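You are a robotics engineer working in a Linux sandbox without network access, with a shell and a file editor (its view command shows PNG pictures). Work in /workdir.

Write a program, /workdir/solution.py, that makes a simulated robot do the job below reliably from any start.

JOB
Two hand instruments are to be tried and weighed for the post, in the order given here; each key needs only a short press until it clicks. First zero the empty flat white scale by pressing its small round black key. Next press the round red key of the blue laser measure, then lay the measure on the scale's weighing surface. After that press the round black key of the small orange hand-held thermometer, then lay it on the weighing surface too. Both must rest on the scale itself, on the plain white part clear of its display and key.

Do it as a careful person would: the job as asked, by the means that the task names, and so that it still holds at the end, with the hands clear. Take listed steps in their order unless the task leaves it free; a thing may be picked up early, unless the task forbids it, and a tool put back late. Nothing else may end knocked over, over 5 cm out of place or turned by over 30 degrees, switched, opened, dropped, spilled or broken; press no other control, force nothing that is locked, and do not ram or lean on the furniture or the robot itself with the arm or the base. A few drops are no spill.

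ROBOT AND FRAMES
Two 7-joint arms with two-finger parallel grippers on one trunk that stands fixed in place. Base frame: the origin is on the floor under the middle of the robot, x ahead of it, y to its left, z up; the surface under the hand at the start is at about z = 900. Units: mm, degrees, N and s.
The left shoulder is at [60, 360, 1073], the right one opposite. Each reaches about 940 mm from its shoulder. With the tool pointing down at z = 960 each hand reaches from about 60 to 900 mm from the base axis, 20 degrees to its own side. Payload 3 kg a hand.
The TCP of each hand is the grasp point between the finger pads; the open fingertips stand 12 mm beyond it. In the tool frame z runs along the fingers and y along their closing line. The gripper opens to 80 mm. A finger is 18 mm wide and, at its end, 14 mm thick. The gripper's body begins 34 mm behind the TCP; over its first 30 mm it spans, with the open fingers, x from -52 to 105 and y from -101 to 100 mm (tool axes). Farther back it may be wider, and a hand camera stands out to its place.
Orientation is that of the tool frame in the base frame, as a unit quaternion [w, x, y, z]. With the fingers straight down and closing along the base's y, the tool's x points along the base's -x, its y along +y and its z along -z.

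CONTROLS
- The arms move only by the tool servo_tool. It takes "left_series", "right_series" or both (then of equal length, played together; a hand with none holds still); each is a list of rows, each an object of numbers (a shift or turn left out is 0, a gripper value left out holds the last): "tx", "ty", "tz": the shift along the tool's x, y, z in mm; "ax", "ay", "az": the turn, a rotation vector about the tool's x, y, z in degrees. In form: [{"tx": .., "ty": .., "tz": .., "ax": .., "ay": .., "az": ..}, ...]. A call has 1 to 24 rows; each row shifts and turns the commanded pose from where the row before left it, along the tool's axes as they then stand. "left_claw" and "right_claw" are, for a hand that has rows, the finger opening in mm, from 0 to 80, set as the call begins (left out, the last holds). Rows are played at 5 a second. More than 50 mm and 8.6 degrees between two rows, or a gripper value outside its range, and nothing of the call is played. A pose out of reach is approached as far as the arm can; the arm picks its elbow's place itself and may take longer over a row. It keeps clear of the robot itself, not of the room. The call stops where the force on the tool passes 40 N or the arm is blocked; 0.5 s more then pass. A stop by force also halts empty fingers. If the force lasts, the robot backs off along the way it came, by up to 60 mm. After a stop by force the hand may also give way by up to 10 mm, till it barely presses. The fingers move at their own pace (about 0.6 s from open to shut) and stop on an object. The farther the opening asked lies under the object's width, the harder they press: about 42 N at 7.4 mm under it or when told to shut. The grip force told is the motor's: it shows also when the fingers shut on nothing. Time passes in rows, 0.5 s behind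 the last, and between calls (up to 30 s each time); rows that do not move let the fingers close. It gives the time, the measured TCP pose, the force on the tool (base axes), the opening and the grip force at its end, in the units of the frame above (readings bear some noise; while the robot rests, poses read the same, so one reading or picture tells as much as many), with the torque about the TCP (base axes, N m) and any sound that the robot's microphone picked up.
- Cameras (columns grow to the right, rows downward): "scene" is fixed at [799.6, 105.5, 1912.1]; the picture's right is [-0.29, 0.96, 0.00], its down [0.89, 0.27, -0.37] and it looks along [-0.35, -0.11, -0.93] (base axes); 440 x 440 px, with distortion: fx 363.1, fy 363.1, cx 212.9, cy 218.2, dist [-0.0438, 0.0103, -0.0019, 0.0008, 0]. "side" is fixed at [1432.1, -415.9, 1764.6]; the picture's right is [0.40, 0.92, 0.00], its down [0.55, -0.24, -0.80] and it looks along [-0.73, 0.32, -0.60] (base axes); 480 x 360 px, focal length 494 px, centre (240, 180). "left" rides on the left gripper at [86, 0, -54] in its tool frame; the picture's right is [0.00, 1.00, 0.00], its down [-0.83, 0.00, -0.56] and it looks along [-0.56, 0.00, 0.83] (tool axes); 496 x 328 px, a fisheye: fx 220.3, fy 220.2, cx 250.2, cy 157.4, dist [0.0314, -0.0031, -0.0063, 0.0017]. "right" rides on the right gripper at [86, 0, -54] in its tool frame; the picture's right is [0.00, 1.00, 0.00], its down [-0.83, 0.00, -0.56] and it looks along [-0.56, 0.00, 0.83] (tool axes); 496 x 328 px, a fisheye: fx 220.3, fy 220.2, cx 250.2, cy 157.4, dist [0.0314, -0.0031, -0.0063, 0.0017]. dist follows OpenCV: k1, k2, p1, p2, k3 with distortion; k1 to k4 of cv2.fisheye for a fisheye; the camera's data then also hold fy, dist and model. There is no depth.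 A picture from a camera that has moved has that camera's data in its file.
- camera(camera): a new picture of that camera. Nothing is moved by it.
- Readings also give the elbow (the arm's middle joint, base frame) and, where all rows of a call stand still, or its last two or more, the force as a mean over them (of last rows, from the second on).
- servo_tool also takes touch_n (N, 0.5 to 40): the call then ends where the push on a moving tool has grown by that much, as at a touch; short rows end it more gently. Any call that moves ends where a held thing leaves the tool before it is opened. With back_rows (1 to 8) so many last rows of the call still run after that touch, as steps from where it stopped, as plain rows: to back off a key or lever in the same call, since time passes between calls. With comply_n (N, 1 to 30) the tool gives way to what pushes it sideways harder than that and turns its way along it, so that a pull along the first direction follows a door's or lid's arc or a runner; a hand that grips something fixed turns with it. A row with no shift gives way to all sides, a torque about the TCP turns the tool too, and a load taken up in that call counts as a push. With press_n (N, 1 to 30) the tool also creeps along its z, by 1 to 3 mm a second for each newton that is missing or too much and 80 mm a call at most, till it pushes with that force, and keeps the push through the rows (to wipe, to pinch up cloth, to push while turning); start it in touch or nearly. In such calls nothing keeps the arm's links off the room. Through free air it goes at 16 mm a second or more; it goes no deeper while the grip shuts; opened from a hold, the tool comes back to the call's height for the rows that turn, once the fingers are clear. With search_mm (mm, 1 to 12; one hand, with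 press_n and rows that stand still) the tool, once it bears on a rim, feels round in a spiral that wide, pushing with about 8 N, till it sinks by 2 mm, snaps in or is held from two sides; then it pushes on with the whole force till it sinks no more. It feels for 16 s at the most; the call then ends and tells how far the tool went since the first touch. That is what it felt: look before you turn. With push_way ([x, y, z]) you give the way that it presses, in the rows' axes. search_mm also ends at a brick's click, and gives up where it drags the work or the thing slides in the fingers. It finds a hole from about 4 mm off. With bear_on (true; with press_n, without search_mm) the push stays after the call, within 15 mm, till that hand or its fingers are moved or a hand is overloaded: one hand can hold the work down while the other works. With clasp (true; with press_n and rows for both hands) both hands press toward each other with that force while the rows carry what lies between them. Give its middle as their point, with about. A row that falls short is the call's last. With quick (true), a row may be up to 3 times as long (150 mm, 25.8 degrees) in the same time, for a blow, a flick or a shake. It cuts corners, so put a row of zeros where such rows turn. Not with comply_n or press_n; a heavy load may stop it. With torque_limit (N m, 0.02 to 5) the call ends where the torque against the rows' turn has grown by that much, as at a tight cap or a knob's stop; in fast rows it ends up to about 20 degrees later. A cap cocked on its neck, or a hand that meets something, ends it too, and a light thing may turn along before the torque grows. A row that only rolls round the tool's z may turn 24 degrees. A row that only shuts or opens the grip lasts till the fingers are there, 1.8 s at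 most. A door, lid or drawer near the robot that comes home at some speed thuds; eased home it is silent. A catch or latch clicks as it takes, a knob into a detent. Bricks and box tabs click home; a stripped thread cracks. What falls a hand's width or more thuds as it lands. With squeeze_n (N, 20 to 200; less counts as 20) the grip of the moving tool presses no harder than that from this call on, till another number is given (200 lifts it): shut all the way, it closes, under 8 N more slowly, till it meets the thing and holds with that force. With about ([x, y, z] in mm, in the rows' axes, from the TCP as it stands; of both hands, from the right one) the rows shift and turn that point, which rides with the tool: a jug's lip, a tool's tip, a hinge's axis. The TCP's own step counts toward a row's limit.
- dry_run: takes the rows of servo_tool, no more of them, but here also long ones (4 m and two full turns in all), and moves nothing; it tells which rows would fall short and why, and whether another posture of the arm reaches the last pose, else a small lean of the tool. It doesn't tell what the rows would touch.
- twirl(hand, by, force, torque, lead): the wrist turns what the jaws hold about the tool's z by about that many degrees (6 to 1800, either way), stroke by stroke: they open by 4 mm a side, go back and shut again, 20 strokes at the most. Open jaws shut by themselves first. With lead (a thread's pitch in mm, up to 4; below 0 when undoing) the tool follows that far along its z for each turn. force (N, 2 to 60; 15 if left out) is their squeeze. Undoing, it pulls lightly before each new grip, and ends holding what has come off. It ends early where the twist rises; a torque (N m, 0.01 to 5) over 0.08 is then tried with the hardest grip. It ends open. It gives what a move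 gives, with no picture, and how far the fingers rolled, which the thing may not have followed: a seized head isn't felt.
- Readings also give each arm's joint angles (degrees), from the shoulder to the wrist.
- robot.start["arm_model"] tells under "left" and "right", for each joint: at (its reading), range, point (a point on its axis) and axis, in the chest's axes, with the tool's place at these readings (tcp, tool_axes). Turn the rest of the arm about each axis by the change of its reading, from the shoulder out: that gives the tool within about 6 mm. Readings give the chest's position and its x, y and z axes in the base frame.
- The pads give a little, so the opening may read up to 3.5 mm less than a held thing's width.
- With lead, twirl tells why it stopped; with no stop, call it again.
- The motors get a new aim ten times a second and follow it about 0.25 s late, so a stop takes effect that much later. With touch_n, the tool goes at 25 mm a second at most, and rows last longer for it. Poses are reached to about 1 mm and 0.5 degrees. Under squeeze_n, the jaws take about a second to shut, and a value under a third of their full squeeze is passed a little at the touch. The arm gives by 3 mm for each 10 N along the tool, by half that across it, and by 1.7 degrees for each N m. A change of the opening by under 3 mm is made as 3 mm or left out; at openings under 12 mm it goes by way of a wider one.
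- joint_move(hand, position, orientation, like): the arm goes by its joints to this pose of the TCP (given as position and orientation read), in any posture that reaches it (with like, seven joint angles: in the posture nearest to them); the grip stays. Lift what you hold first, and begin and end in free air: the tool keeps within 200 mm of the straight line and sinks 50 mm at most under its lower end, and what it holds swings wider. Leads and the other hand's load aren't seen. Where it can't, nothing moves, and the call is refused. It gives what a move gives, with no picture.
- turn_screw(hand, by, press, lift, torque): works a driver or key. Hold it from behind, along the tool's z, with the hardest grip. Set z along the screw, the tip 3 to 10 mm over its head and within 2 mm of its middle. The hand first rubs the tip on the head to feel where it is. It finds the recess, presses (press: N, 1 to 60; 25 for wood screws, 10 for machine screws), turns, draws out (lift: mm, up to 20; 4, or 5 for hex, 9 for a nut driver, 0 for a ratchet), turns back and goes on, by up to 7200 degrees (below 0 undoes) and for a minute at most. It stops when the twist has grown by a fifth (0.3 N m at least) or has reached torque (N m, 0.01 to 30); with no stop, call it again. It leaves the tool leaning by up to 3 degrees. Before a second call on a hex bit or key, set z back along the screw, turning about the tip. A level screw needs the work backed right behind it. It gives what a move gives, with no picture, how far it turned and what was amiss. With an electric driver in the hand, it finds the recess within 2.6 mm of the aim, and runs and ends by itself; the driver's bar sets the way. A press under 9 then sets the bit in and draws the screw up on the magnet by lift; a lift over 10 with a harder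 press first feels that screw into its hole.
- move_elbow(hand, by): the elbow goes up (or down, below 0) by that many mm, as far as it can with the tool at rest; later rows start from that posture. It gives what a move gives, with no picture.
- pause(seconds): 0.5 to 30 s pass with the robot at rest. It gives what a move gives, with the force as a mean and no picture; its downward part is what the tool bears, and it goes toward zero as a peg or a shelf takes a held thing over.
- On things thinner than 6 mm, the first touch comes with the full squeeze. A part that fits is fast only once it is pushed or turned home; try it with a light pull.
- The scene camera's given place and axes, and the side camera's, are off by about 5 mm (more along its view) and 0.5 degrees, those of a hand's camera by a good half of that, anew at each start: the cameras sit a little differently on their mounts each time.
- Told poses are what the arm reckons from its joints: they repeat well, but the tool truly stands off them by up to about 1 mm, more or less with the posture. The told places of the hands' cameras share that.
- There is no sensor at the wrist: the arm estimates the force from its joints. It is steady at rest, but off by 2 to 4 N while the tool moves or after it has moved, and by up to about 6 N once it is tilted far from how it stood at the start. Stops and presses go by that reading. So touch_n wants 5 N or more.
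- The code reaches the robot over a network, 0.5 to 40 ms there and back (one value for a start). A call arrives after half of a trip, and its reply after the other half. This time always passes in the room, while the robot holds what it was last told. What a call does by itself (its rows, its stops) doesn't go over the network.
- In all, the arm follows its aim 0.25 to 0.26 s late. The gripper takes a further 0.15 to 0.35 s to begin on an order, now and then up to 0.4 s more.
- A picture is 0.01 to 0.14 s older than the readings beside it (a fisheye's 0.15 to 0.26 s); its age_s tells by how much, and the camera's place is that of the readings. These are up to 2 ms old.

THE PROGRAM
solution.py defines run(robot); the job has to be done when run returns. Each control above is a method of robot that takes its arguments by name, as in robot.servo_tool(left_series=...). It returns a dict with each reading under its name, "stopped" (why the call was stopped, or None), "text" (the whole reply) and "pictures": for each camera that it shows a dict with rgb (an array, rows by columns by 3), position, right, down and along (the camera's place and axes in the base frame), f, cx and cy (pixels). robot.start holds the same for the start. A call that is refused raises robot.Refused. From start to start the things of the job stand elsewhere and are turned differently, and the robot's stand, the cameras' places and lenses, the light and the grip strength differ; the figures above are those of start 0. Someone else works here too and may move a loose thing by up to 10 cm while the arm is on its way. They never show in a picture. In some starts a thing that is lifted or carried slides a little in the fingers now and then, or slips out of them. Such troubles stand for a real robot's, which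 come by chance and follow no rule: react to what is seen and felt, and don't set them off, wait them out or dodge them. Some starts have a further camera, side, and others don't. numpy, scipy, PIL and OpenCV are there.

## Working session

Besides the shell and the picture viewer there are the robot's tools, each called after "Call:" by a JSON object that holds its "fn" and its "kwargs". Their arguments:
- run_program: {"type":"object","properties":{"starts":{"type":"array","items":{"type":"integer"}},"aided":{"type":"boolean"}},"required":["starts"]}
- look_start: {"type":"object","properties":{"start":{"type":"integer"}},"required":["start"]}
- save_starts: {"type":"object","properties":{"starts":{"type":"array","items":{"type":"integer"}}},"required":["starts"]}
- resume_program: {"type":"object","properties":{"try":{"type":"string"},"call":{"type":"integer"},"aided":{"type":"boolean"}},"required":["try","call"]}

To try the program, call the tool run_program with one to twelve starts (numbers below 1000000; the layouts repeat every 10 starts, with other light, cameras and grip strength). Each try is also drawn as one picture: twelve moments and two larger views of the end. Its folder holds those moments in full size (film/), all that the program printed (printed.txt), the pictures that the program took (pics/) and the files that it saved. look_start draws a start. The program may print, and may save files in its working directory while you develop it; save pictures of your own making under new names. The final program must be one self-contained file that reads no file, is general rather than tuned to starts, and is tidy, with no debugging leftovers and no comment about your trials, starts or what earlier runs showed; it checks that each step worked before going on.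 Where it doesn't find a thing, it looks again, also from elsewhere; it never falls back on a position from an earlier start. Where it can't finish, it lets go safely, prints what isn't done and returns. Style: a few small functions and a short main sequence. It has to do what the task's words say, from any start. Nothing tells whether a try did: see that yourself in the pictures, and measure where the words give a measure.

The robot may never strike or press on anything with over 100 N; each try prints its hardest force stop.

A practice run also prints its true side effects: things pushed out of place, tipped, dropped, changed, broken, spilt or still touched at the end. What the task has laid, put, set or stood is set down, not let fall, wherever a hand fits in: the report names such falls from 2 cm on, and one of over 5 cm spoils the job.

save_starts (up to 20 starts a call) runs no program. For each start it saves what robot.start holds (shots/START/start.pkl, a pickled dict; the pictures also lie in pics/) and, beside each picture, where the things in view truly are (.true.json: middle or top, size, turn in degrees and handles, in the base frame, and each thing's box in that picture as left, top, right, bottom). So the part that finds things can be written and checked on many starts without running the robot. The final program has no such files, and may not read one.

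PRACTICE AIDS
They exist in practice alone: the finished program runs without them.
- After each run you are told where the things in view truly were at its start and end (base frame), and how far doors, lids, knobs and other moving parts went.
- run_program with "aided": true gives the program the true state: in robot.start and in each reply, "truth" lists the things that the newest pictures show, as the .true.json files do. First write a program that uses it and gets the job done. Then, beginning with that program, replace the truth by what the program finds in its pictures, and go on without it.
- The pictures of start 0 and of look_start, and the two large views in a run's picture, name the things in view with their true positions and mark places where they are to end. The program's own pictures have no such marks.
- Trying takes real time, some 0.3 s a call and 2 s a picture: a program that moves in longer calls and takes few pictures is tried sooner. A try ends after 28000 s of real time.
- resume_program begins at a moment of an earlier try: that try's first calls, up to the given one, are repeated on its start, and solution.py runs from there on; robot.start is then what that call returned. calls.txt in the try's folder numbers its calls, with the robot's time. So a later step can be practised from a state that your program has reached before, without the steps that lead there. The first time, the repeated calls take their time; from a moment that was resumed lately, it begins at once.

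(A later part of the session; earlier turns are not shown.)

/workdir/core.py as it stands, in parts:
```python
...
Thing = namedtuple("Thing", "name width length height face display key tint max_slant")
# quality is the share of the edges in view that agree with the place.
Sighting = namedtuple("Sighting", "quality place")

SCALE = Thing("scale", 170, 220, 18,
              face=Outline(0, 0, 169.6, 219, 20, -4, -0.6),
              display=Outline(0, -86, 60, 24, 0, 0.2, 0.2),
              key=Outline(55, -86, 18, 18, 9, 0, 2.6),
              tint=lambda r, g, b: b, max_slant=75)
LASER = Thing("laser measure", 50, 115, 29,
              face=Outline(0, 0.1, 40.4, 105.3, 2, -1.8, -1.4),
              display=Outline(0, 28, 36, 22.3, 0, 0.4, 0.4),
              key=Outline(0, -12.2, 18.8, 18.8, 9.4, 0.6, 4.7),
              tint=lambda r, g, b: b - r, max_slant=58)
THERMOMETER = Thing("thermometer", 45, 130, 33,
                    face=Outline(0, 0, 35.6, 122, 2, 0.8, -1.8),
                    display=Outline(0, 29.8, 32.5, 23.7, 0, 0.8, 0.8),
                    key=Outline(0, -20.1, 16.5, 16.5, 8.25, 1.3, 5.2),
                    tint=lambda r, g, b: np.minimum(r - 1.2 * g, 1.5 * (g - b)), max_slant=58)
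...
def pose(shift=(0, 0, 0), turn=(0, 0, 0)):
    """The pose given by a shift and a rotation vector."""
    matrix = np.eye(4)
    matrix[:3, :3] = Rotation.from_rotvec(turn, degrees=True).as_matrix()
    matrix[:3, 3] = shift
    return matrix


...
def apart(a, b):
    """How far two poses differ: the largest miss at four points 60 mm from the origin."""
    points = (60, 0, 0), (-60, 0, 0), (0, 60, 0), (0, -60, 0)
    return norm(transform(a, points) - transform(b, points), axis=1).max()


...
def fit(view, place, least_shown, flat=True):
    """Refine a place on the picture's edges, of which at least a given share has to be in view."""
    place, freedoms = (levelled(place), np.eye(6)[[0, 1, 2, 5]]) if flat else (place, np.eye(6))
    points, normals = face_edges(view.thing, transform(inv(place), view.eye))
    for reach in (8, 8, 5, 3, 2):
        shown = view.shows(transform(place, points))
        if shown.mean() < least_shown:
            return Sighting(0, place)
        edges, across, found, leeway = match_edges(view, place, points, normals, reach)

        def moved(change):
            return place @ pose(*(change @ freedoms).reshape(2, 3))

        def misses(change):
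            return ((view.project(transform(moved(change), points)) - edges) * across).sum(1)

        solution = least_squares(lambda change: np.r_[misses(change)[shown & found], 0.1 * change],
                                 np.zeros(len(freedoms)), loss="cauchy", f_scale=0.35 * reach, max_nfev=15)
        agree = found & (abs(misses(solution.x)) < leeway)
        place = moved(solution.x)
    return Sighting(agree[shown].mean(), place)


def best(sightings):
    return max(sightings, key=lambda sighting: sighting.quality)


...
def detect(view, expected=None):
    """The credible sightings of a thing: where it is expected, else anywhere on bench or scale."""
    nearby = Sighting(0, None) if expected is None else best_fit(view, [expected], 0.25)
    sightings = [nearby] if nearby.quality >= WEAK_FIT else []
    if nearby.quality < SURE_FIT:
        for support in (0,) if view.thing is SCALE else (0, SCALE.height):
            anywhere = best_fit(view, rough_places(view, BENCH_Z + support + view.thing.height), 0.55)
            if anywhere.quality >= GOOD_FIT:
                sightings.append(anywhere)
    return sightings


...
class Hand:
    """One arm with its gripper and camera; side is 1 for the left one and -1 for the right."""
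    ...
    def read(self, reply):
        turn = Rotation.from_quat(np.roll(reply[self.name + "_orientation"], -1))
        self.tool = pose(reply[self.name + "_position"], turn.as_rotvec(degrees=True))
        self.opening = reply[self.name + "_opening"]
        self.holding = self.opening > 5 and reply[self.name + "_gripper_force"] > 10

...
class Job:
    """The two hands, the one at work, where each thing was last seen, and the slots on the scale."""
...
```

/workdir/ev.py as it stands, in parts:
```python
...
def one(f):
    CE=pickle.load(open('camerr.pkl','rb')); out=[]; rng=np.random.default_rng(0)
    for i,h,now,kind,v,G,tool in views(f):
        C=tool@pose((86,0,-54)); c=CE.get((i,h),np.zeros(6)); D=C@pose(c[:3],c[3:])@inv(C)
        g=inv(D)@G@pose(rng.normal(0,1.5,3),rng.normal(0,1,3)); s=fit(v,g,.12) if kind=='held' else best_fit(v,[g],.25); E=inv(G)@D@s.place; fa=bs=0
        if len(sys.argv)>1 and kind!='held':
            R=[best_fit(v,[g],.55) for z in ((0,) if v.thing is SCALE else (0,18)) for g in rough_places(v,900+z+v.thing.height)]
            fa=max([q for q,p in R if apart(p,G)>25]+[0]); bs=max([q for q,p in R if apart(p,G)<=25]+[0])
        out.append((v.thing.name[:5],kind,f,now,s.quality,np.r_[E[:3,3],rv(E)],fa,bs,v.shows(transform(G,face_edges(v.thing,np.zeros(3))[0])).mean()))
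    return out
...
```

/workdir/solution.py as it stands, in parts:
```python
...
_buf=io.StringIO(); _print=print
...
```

View /workdir/v/mask.png

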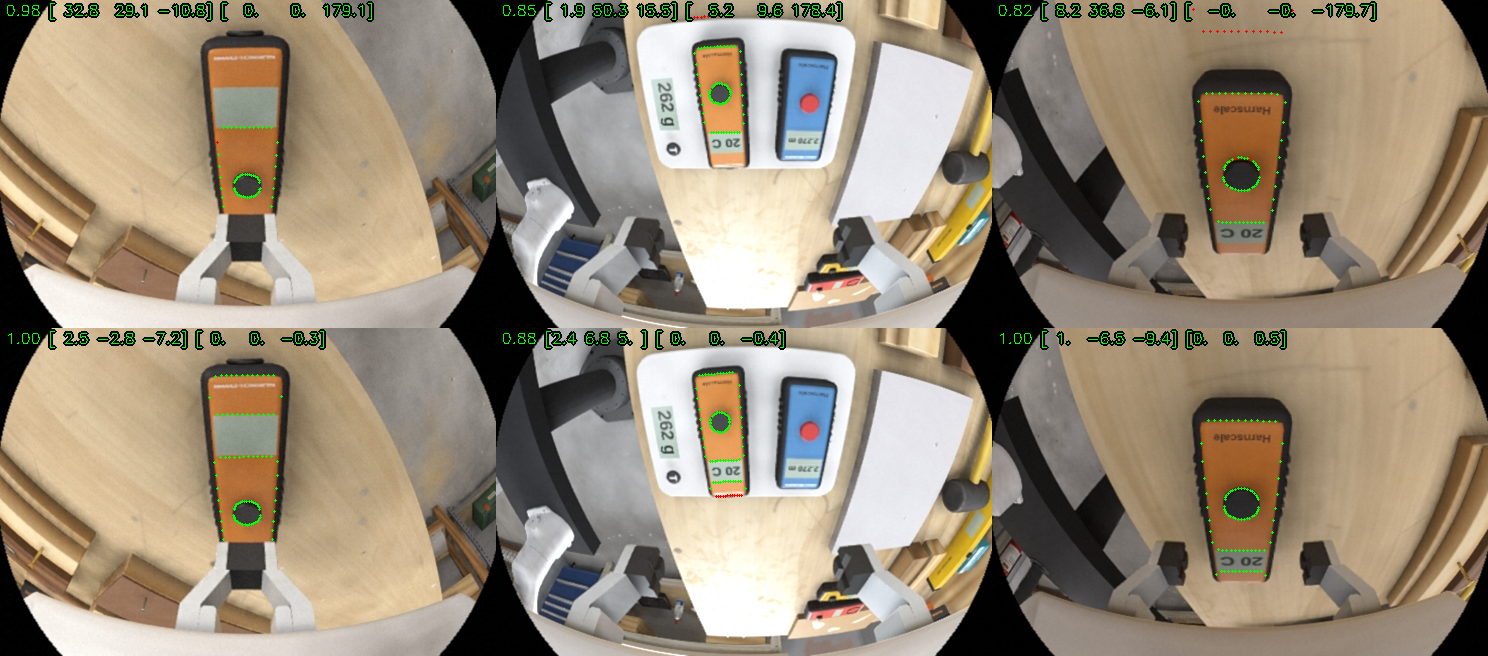

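```bash
cd /workdir && python - <<'EOF'
s=open('core.py').read()
def rep(a,b,n=1):
    global s
    assert s.count(a)==n,(a,s.count(a)); s=s.replace(a,b)
rep('''# quality is the share of the edges in view that agree with the place.
Sighting = namedtuple("Sighting", "quality place")''','''# The edges that agree with a place, as a share of those in view (quality) and of all (support).
Sighting = namedtuple("Sighting", "place quality support")''')
rep("return Sighting(0, place)","return Sighting(place, 0, 0)")
rep("return Sighting(agree[shown].mean(), place)","return Sighting(place, agree[shown].mean(), (agree & shown).mean())")
rep("key=lambda sighting: sighting.quality)","key=lambda sighting: sighting.quality * sighting.support)")
rep("Sighting(0, None)","Sighting(None, 0, 0)")
open('core.py','w').write(s)
s=open('ev.py').read()
rep("fa=max([q for q,p in R if apart(p,G)>25]+[0]); bs=max([q for q,p in R if apart(p,G)<=25]+[0])","fa=max([q*u for p,q,u in R if apart(p,G)>25]+[0]); bs=max([q*u for p,q,u in R if apart(p,G)<=25]+[0])")
open('ev.py','w').write(s)
EOF
cat > hook.py <<'EOF'


# ---- development hooks
import pickle, re, io
_LOG=[]; _T={}; _NOW=[0]; _buf=io.StringIO(); _print=print
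def print(*a): _print(*a,file=_buf)
_NAMES={SCALE:'grout scale',LASER:'laser measure',THERMOMETER:'infrared thermometer'}
np.set_printoptions(precision=1,suppress=True,linewidth=200)
_servo=Hand.servo
def servo(self,rows,claw=None,**o):
    r=_servo(self,rows,claw,**o); _NOW[0]=r['time_s']
    ex=[l for l in r['text'].split('\n') if not re.match('left|right|chest|time',l)]
    if ex or r['stopped']: print(r['time_s'],self.name,self.tool[:3,3],self.opening,[e[:90] for e in ex])
    return r
Hand.servo=servo
_init=Job.__init__
def init(self,robot):
    class R:
        Refused=robot.Refused; start=robot.start
        def servo_tool(s,**k): return robot.servo_tool(**k)
        def camera(s,**k):
            r=robot.camera(**k)
            for x in r.get('truth') or []: _T[x['name']]=x
            return r
    _init(self,R())
Job.__init__=init
def _tell(view,s,tag=''):
    t=_T.get(_NAMES[view.thing]); msg=''
    if s and t:
        G=pose((*t['centre'][:2],t['foot_top_z'][1]),(0,0,t['yaw']))
        msg=f"err {s.place[:3,3]-G[:3,3]} {Rotation.from_matrix((inv(G)@s.place)[:3,:3]).as_rotvec(degrees=True)} true {t['centre']} {t['yaw']} {t['tilt']}"
    elif s: msg=f"at {s.place[:3,3]} yaw {np.degrees(np.arctan2(s.place[1,0],s.place[0,0])):.1f} tilt {np.degrees(np.arccos(min(1,s.place[2,2]))):.0f}"
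    print(' ',_NOW[0],view.thing.name[:5],tag,view.eye.round(),'%.2f'%s.quality if s else None,msg)
_detect=detect
def detect(view,expected=None):
    S=_detect(view,expected); _tell(view,best(S) if S else None); return S
_fit=fit
def fit(view,place,least,flat=True):
    s=_fit(view,place,least,flat)
    if least<.2: _tell(view,s,'held')
    return s
_view=Job.view
def view(self,hand,thing):
    v=_view(self,hand,thing)
    _LOG.append((thing.name,hand.name,v.camera,hand.depth_error,v.blocks,self.places.get(thing),dict(_T),hand.tool,hand.opening,_NOW[0]))
    return v
Job.view=view
_pick=Job.pick; _N=[0]
def pick(self,thing): _N[0]+=1; print('pick',thing.name); return _pick(self,thing)
Job.pick=pick
_run=run
def run(robot):
    try: _run(robot)
    finally:
        pickle.dump(_LOG,open('log.pkl','wb')); open("out.txt","w").write(_buf.getvalue()); _print('picks',_N[0],_buf.getvalue().splitlines()[-1])
EOF
cat core.py hook.py > solution.py && python -c "import solution"
```

```text
(no output)
```

Call:
{"fn": "run_program", "kwargs": {"starts": [2,7,8,4,6,9], "aided": true}}

```text
start 2: the program ran to its end; ended at 152 s after 117 calls; force stops 0; side effects: none; picture: runs/007_start2/film.png
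truly, at the start (base frame, mm): grout scale tare button middle [624.0, -55.0, 919.0], slid to -0.0 (shut 0.0, open 2.0); laser measure key middle [679.0, -144.0, 932.0], slid to -0.0 (shut 0.0, open 3.0); laser measure middle [668.0, -140.0, 914.0], turned 73.0 degrees; grout scale pan top [728.0, 0.0, 918.0], turned -90.0 degrees; thermometer key middle [645.0, 221.0, 936.0], slid to -0.0 (shut 0.0, open 3.0); infrared thermometer middle [660.0, 208.0, 916.0], turned -131.0 degrees; moisture meter switch middle [892.0, -347.0, 932.0], slid to 0.0 (shut 0.0, open 12.0); pipe detector switch middle [885.0, -438.0, 938.0], slid to 0.0 (shut 0.0, open 12.0); grout scale middle [710.0, 0.0, 909.0], turned -90.0 degrees; moisture meter middle [927.0, -351.0, 913.0], turned -96.0 degrees; pipe detector middle [930.0, -435.0, 916.0], turned -87.0 degrees; first batten screw middle [885.0, 310.0, 956.0], slid to 0.0 (shut 0.0, open 29.0); second batten screw middle [885.0, 230.0, 956.0], slid to 0.0 (shut 0.0, open 29.0); marked side panel middle [935.0, -65.0, 909.0], turned -90.0 degrees; fixing batten middle [885.0, 230.0, 920.0], turned -90.0 degrees; third batten screw middle [885.0, 150.0, 956.0], slid to 0.0 (shut 0.0, open 29.0)
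truly, at the end (base frame, mm): grout scale tare button middle [624.0, -55.0, 919.0], slid to -0.0 (shut 0.0, open 2.0); laser measure key middle [692.0, 10.0, 950.0], slid to -0.0 (shut 0.0, open 3.0); laser measure middle [691.0, -2.0, 932.0], turned 180.0 degrees; grout scale pan top [728.0, 0.0, 918.0], turned -90.0 degrees; thermometer key middle [769.0, 16.0, 954.0], slid to -0.0 (shut 0.0, open 3.0); infrared thermometer middle [769.0, -4.0, 934.0], turned 180.0 degrees; first batten screw middle [885.0, 310.0, 956.0], slid to 0.0 (shut 0.0, open 29.0); second batten screw middle [885.0, 230.0, 956.0], slid to 0.0 (shut 0.0, open 29.0); moisture meter switch middle [892.0, -347.0, 932.0], slid to 0.0 (shut 0.0, open 12.0); third batten screw middle [885.0, 150.0, 956.0], slid to 0.0 (shut 0.0, open 29.0); fixing batten middle [885.0, 230.0, 920.0], turned -90.0 degrees
truly, parts that move: grout scale tare button slides from 0 (shut) to 2 (open) mm: -0 at the start, -0 to -0 on the way, -0 at the end; laser measure key slides from 0 (shut) to 3 (open) mm: -0 at the start, -0 to -0 on the way, -0 at the end; thermometer key slides from 0 (shut) to 3 (open) mm: -0 at the start, -0 to -0 on the way, -0 at the end; moisture meter switch slides from 0 (shut) to 12 (open) mm: 0 at the start, 0 to 0 on the way, 0 at the end; pipe detector switch slides from 0 (shut) to 12 (open) mm: 0 at the start, 0 to 0 on the way, 0 at the end; first batten screw slides from 0 (shut) to 29 (open) mm: 0 at the start, 0 to 0 on the way, 0 at the end; second batten screw slides from 0 (shut) to 29 (open) mm: 0 at the start, 0 to 0 on the way, 0 at the end; third batten screw slides from 0 (shut) to 29 (open) mm: 0 at the start, 0 to 0 on the way, 0 at the end
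picks 3 Done: the scale is zeroed, and both instruments are tried and rest on it.

start 7: the program ran to its end; ended at 111 s after 86 calls; force stops 0; side effects: none; picture: runs/007_start7/film.png
truly, at the start (base frame, mm): grout scale tare button middle [624.0, -5.0, 919.0], slid to -0.0 (shut 0.0, open 2.0); laser measure key middle [657.0, -140.0, 932.0], slid to -0.0 (shut 0.0, open 3.0); laser measure middle [645.0, -143.0, 914.0], turned 106.0 degrees; grout scale pan top [728.0, 50.0, 918.0], turned -90.0 degrees; thermometer key middle [786.0, 319.0, 936.0], slid to -0.0 (shut 0.0, open 3.0); infrared thermometer middle [775.0, 302.0, 916.0], turned 146.0 degrees; grout scale middle [710.0, 50.0, 909.0], turned -90.0 degrees
truly, at the end (base frame, mm): grout scale tare button middle [624.0, -5.0, 919.0], slid to -0.0 (shut 0.0, open 2.0); laser measure key middle [691.0, 61.0, 950.0], slid to -0.0 (shut 0.0, open 3.0); laser measure middle [691.0, 49.0, 932.0], turned 180.0 degrees; grout scale pan top [728.0, 50.0, 918.0], turned -90.0 degrees; thermometer key middle [766.0, 70.0, 954.0], slid to -0.0 (shut 0.0, open 3.0); infrared thermometer middle [765.0, 50.0, 934.0], turned 180.0 degrees; grout scale middle [710.0, 50.0, 909.0], turned -90.0 degrees; third batten screw middle [885.0, 200.0, 956.0], slid to 0.0 (shut 0.0, open 29.0); pipe detector switch middle [885.0, -387.0, 938.0], slid to 0.0 (shut 0.0, open 12.0); fixing batten middle [885.0, 280.0, 920.0], turned -90.0 degrees
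truly, parts that move: grout scale tare button slides from 0 (shut) to 2 (open) mm: -0 at the start, -0 to -0 on the way, -0 at the end; laser measure key slides from 0 (shut) to 3 (open) mm: -0 at the start, -0 to -0 on the way, -0 at the end; thermometer key slides from 0 (shut) to 3 (open) mm: -0 at the start, -0 to -0 on the way, -0 at the end; first batten screw slides from 0 (shut) to 29 (open) mm: 0 at the start, 0 to 0 on the way, 0 at the end; pipe detector switch slides from 0 (shut) to 12 (open) mm: 0 at the start, 0 to 0 on the way, 0 at the end; moisture meter switch slides from 0 (shut) to 12 (open) mm: 0 at the start, 0 to 0 on the way, 0 at the end; fitting bench right drawer slides from 0 (shut) to 310 (open) mm: 0 at the start, 0 to 0 on the way, 0 at the end; fitting bench middle drawer slides from 0 (shut) to 310 (open) mm: 0 at the start, 0 to 0 on the way, 0 at the end
picks 2 Done: the scale is zeroed, and both instruments are tried and rest on it.

start 8: the program ran to its end; ended at 102 s after 84 calls; force stops 0; side effects: none; picture: runs/007_start8/film.png
truly, at the start (base frame, mm): grout scale tare button middle [624.0, -5.0, 919.0], slid to -0.0 (shut 0.0, open 2.0); laser measure key middle [629.0, -224.0, 932.0], slid to -0.0 (shut 0.0, open 3.0); laser measure middle [632.0, -212.0, 914.0], turned -14.0 degrees; grout scale pan top [728.0, 50.0, 918.0], turned -90.0 degrees; thermometer key middle [718.0, 213.0, 936.0], slid to -0.0 (shut 0.0, open 3.0); infrared thermometer middle [704.0, 228.0, 916.0], turned 43.0 degrees; grout scale middle [710.0, 50.0, 909.0], turned -90.0 degrees; second batten screw middle [885.0, 280.0, 956.0], slid to 0.0 (shut 0.0, open 29.0); third batten screw middle [885.0,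 200.0, 956.0], slid to 0.0 (shut 0.0, open 29.0)
truly, at the end (base frame, mm): grout scale tare button middle [624.0, -5.0, 919.0], slid to -0.0 (shut 0.0, open 2.0); laser measure key middle [691.0, 38.0, 950.0], slid to -0.0 (shut 0.0, open 3.0); laser measure middle [691.0, 50.0, 932.0], turned 0.0 degrees; grout scale pan top [728.0, 50.0, 918.0], turned -90.0 degrees; thermometer key middle [771.0, 28.0, 954.0], slid to -0.0 (shut 0.0, open 3.0); infrared thermometer middle [771.0, 48.0, 934.0], turned 0.0 degrees; second batten screw middle [885.0, 280.0, 956.0], slid to 0.0 (shut 0.0, open 29.0); first batten screw middle [885.0, 360.0, 956.0], slid to 0.0 (shut 0.0, open 29.0); grout scale middle [710.0, 50.0, 909.0], turned -90.0 degrees; third batten screw middle [885.0, 200.0, 956.0], slid to 0.0 (shut 0.0, open 29.0); moisture meter switch middle [892.0, -297.0, 932.0], slid to 0.0 (shut 0.0, open 12.0); fixing batten middle [885.0, 280.0, 920.0], turned -90.0 degrees
truly, parts that move: grout scale tare button slides from 0 (shut) to 2 (open) mm: -0 at the start, -0 to -0 on the way, -0 at the end; laser measure key slides from 0 (shut) to 3 (open) mm: -0 at the start, -0 to -0 on the way, -0 at the end; thermometer key slides from 0 (shut) to 3 (open) mm: -0 at the start, -0 to -0 on the way, -0 at the end; second batten screw slides from 0 (shut) to 29 (open) mm: 0 at the start, 0 to 0 on the way, 0 at the end; third batten screw slides from 0 (shut) to 29 (open) mm: 0 at the start, 0 to 0 on the way, 0 at the end; first batten screw slides from 0 (shut) to 29 (open) mm: 0 at the start, 0 to 0 on the way, 0 at the end; pipe detector switch slides from 0 (shut) to 12 (open) mm: 0 at the start, 0 to 0 on the way, 0 at the end; moisture meter switch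 slides from 0 (shut) to 12 (open) mm: 0 at the start, 0 to 0 on the way, 0 at the end
picks 2 Done: the scale is zeroed, and both instruments are tried and rest on it.

start 4: the program ran to its end; ended at 147 s after 116 calls; force stops 0; side effects: none; picture: runs/007_start4/film.png
truly, at the start (base frame, mm): grout scale tare button middle [624.0, -55.0, 919.0], slid to -0.0 (shut 0.0, open 2.0); laser measure key middle [787.0, -231.0, 932.0], slid to -0.0 (shut 0.0, open 3.0); laser measure middle [788.0, -219.0, 914.0], turned -7.0 degrees; grout scale pan top [728.0, 0.0, 918.0], turned -90.0 degrees; thermometer key middle [670.0, 421.0, 936.0], slid to -0.0 (shut 0.0, open 3.0); infrared thermometer middle [666.0, 402.0, 916.0], turned 168.0 degrees; grout scale middle [710.0, 0.0, 909.0], turned -90.0 degrees; first batten screw middle [885.0, 310.0, 956.0], slid to 0.0 (shut 0.0, open 29.0); second batten screw middle [885.0, 230.0, 956.0], slid to 0.0 (shut 0.0, open 29.0); third batten screw middle [885.0, 150.0, 956.0], slid to 0.0 (shut 0.0, open 29.0); fixing batten middle [885.0, 230.0, 920.0], turned -90.0 degrees; moisture meter switch middle [892.0, -347.0, 932.0], slid to 0.0 (shut 0.0, open 12.0)
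truly, at the end (base frame, mm): grout scale tare button middle [624.0, -55.0, 919.0], slid to -0.0 (shut 0.0, open 2.0); laser measure key middle [766.0, -12.0, 950.0], slid to -0.0 (shut 0.0, open 3.0); laser measure middle [766.0, 0.0, 932.0], turned 0.0 degrees; grout scale pan top [728.0, 0.0, 918.0], turned -90.0 degrees; thermometer key middle [688.0, 16.0, 954.0], slid to -0.0 (shut 0.0, open 3.0); infrared thermometer middle [688.0, -4.0, 934.0], turned -180.0 degrees; first batten screw middle [885.0, 310.0, 956.0], slid to 0.0 (shut 0.0, open 29.0); second batten screw middle [885.0, 230.0, 956.0], slid to 0.0 (shut 0.0, open 29.0); moisture meter switch middle [892.0, -347.0, 932.0], slid to 0.0 (shut 0.0, open 12.0); third batten screw middle [885.0, 150.0, 956.0], slid to 0.0 (shut 0.0, open 29.0); fixing batten middle [885.0, 230.0, 920.0], turned -90.0 degrees
truly, parts that move: grout scale tare button slides from 0 (shut) to 2 (open) mm: -0 at the start, -0 to -0 on the way, -0 at the end; laser measure key slides from 0 (shut) to 3 (open) mm: -0 at the start, -0 to -0 on the way, -0 at the end; thermometer key slides from 0 (shut) to 3 (open) mm: -0 at the start, -0 to -0 on the way, -0 at the end; first batten screw slides from 0 (shut) to 29 (open) mm: 0 at the start, 0 to 0 on the way, 0 at the end; second batten screw slides from 0 (shut) to 29 (open) mm: 0 at the start, 0 to 0 on the way, 0 at the end; third batten screw slides from 0 (shut) to 29 (open) mm: 0 at the start, 0 to 0 on the way, 0 at the end; moisture meter switch slides from 0 (shut) to 12 (open) mm: 0 at the start, 0 to 0 on the way, 0 at the end; fitting bench right drawer slides from 0 (shut) to 310 (open) mm: 0 at the start, 0 to 0 on the way, 0 at the end
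picks 4 Done: the scale is zeroed, and both instruments are tried and rest on it.

start 6: the program ran to its end; ended at 109 s after 85 calls; force stops 0; side effects: none; picture: runs/007_start6/film.png
truly, at the start (base frame, mm): grout scale tare button middle [574.0, -5.0, 919.0], slid to -0.0 (shut 0.0, open 2.0); laser measure key middle [748.0, -274.0, 932.0], slid to -0.0 (shut 0.0, open 3.0); laser measure middle [736.0, -272.0, 914.0], turned 82.0 degrees; grout scale pan top [678.0, 50.0, 918.0], turned -90.0 degrees; thermometer key middle [739.0, 262.0, 936.0], slid to -0.0 (shut 0.0, open 3.0); infrared thermometer middle [723.0, 250.0, 916.0], turned 128.0 degrees; moisture meter switch middle [842.0, -297.0, 932.0], slid to 0.0 (shut 0.0, open 12.0); grout scale middle [660.0, 50.0, 909.0], turned -90.0 degrees; pipe detector switch middle [835.0, -388.0, 938.0], slid to 0.0 (shut 0.0, open 12.0); third batten screw middle [835.0, 200.0, 956.0], slid to 0.0 (shut 0.0, open 29.0); moisture meter middle [877.0, -301.0, 913.0], turned -96.0 degrees; second batten screw middle [835.0, 280.0, 956.0], slid to 0.0 (shut 0.0, open 29.0); first batten screw middle [835.0, 360.0, 956.0], slid to 0.0 (shut 0.0, open 29.0); fixing batten middle [835.0, 280.0, 920.0], turned -90.0 degrees; pipe detector middle [880.0, -385.0, 916.0], turned -87.0 degrees; marked side panel middle [885.0, -15.0, 909.0], turned -90.0 degrees
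truly, at the end (base frame, mm): grout scale tare button middle [574.0, -5.0, 919.0], slid to -0.0 (shut 0.0, open 2.0); laser measure key middle [640.0, 63.0, 950.0], slid to -0.0 (shut 0.0, open 3.0); laser measure middle [640.0, 51.0, 932.0], turned 180.0 degrees; grout scale pan top [678.0, 50.0, 918.0], turned -90.0 degrees; thermometer key middle [717.0, 70.0, 954.0], slid to -0.0 (shut 0.0, open 3.0); infrared thermometer middle [717.0, 50.0, 934.0], turned 179.0 degrees; third batten screw middle [835.0, 200.0, 956.0], slid to 0.0 (shut 0.0, open 29.0); moisture meter switch middle [842.0, -297.0, 932.0], slid to 0.0 (shut 0.0, open 12.0); pipe detector switch middle [835.0, -388.0, 938.0], slid to 0.0 (shut 0.0, open 12.0); fixing batten middle [835.0, 280.0, 920.0], turned -90.0 degrees; grout scale middle [660.0, 50.0, 909.0], turned -90.0 degrees; moisture meter middle [877.0, -301.0, 913.0], turned -96.0 degrees; pipe detector middle [880.0, -385.0, 916.0], turned -87.0 degrees
truly, parts that move: grout scale tare button slides from 0 (shut) to 2 (open) mm: -0 at the start, -0 to -0 on the way, -0 at the end; laser measure key slides from 0 (shut) to 3 (open) mm: -0 at the start, -0 to -0 on the way, -0 at the end; thermometer key slides from 0 (shut) to 3 (open) mm: -0 at the start, -0 to -0 on the way, -0 at the end; moisture meter switch slides from 0 (shut) to 12 (open) mm: 0 at the start, 0 to 0 on the way, 0 at the end; pipe detector switch slides from 0 (shut) to 12 (open) mm: 0 at the start, 0 to 0 on the way, 0 at the end; third batten screw slides from 0 (shut) to 29 (open) mm: 0 at the start, 0 to 0 on the way, 0 at the end; second batten screw slides from 0 (shut) to 29 (open) mm: 0 at the start, 0 to 0 on the way, 0 at the end; first batten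 screw slides from 0 (shut) to 29 (open) mm: 0 at the start, 0 to 0 on the way, 0 at the end
picks 2 Done: the scale is zeroed, and both instruments are tried and rest on it.

start 9: the program ran to its end; ended at 101 s after 79 calls; force stops 0; side effects: none; picture: runs/007_start9/film.png
truly, at the start (base frame, mm): grout scale tare button middle [524.0, -105.0, 919.0], slid to -0.0 (shut 0.0, open 2.0); laser measure key middle [620.0, -327.0, 932.0], slid to -0.0 (shut 0.0, open 3.0); laser measure middle [622.0, -339.0, 914.0], turned -171.0 degrees; grout scale pan top [628.0, -50.0, 918.0], turned -90.0 degrees; thermometer key middle [584.0, 327.0, 936.0], slid to -0.0 (shut 0.0, open 3.0); infrared thermometer middle [596.0, 343.0, 916.0], turned -38.0 degrees; moisture meter switch middle [792.0, -397.0, 932.0], slid to 0.0 (shut 0.0, open 12.0); pipe detector switch middle [785.0, -488.0, 938.0], slid to 0.0 (shut 0.0, open 12.0); moisture meter middle [827.0, -401.0, 913.0], turned -96.0 degrees; grout scale middle [610.0, -50.0, 909.0], turned -90.0 degrees; second batten screw middle [785.0, 180.0, 956.0], slid to 0.0 (shut 0.0, open 29.0); third batten screw middle [785.0, 100.0, 956.0], slid to 0.0 (shut 0.0, open 29.0); first batten screw middle [785.0, 260.0, 956.0], slid to 0.0 (shut 0.0, open 29.0); pipe detector middle [830.0, -485.0, 916.0], turned -87.0 degrees; fixing batten middle [785.0, 180.0, 920.0], turned -90.0 degrees; marked side panel middle [835.0, -115.0, 909.0], turned -90.0 degrees
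truly, at the end (base frame, mm): grout scale tare button middle [524.0, -105.0, 919.0], slid to -0.0 (shut 0.0, open 2.0); laser measure key middle [667.0, -39.0, 950.0], slid to -0.0 (shut 0.0, open 3.0); laser measure middle [667.0, -51.0, 932.0], turned -179.0 degrees; grout scale pan top [628.0, -50.0, 918.0], turned -90.0 degrees; thermometer key middle [588.0, -70.0, 954.0], slid to -0.0 (shut 0.0, open 3.0); infrared thermometer middle [588.0, -50.0, 934.0], turned 0.0 degrees; first batten screw middle [785.0, 260.0, 956.0], slid to 0.0 (shut 0.0, open 29.0); second batten screw middle [785.0, 180.0, 956.0], slid to 0.0 (shut 0.0, open 29.0); moisture meter switch middle [792.0, -397.0, 932.0], slid to 0.0 (shut 0.0, open 12.0); fixing batten middle [785.0, 180.0, 920.0], turned -90.0 degrees; grout scale middle [610.0, -50.0, 909.0], turned -90.0 degrees; third batten screw middle [785.0, 100.0, 956.0], slid to 0.0 (shut 0.0, open 29.0); pipe detector switch middle [785.0, -488.0, 938.0], slid to 0.0 (shut 0.0, open 12.0); moisture meter middle [827.0, -401.0, 913.0], turned -96.0 degrees; pinned back panel middle [815.0, 470.0, 916.0], turned -90.0 degrees; pipe detector middle [830.0, -485.0, 916.0], turned -87.0 degrees
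truly, parts that move: grout scale tare button slides from 0 (shut) to 2 (open) mm: -0 at the start, -0 to -0 on the way, -0 at the end; laser measure key slides from 0 (shut) to 3 (open) mm: -0 at the start, -0 to -0 on the way, -0 at the end; thermometer key slides from 0 (shut) to 3 (open) mm: -0 at the start, -0 to -0 on the way, -0 at the end; moisture meter switch slides from 0 (shut) to 12 (open) mm: 0 at the start, 0 to 0 on the way, 0 at the end; pipe detector switch slides from 0 (shut) to 12 (open) mm: 0 at the start, 0 to 0 on the way, 0 at the end; second batten screw slides from 0 (shut) to 29 (open) mm: 0 at the start, 0 to 0 on the way, 0 at the end; third batten screw slides from 0 (shut) to 29 (open) mm: 0 at the start, 0 to 0 on the way, 0 at the end; first batten screw slides from 0 (shut) to 29 (open) mm: 0 at the start, 0 to 0 on the way, 0 at the end
picks 2 Done: the scale is zeroed, and both instruments are tried and rest on it.
```

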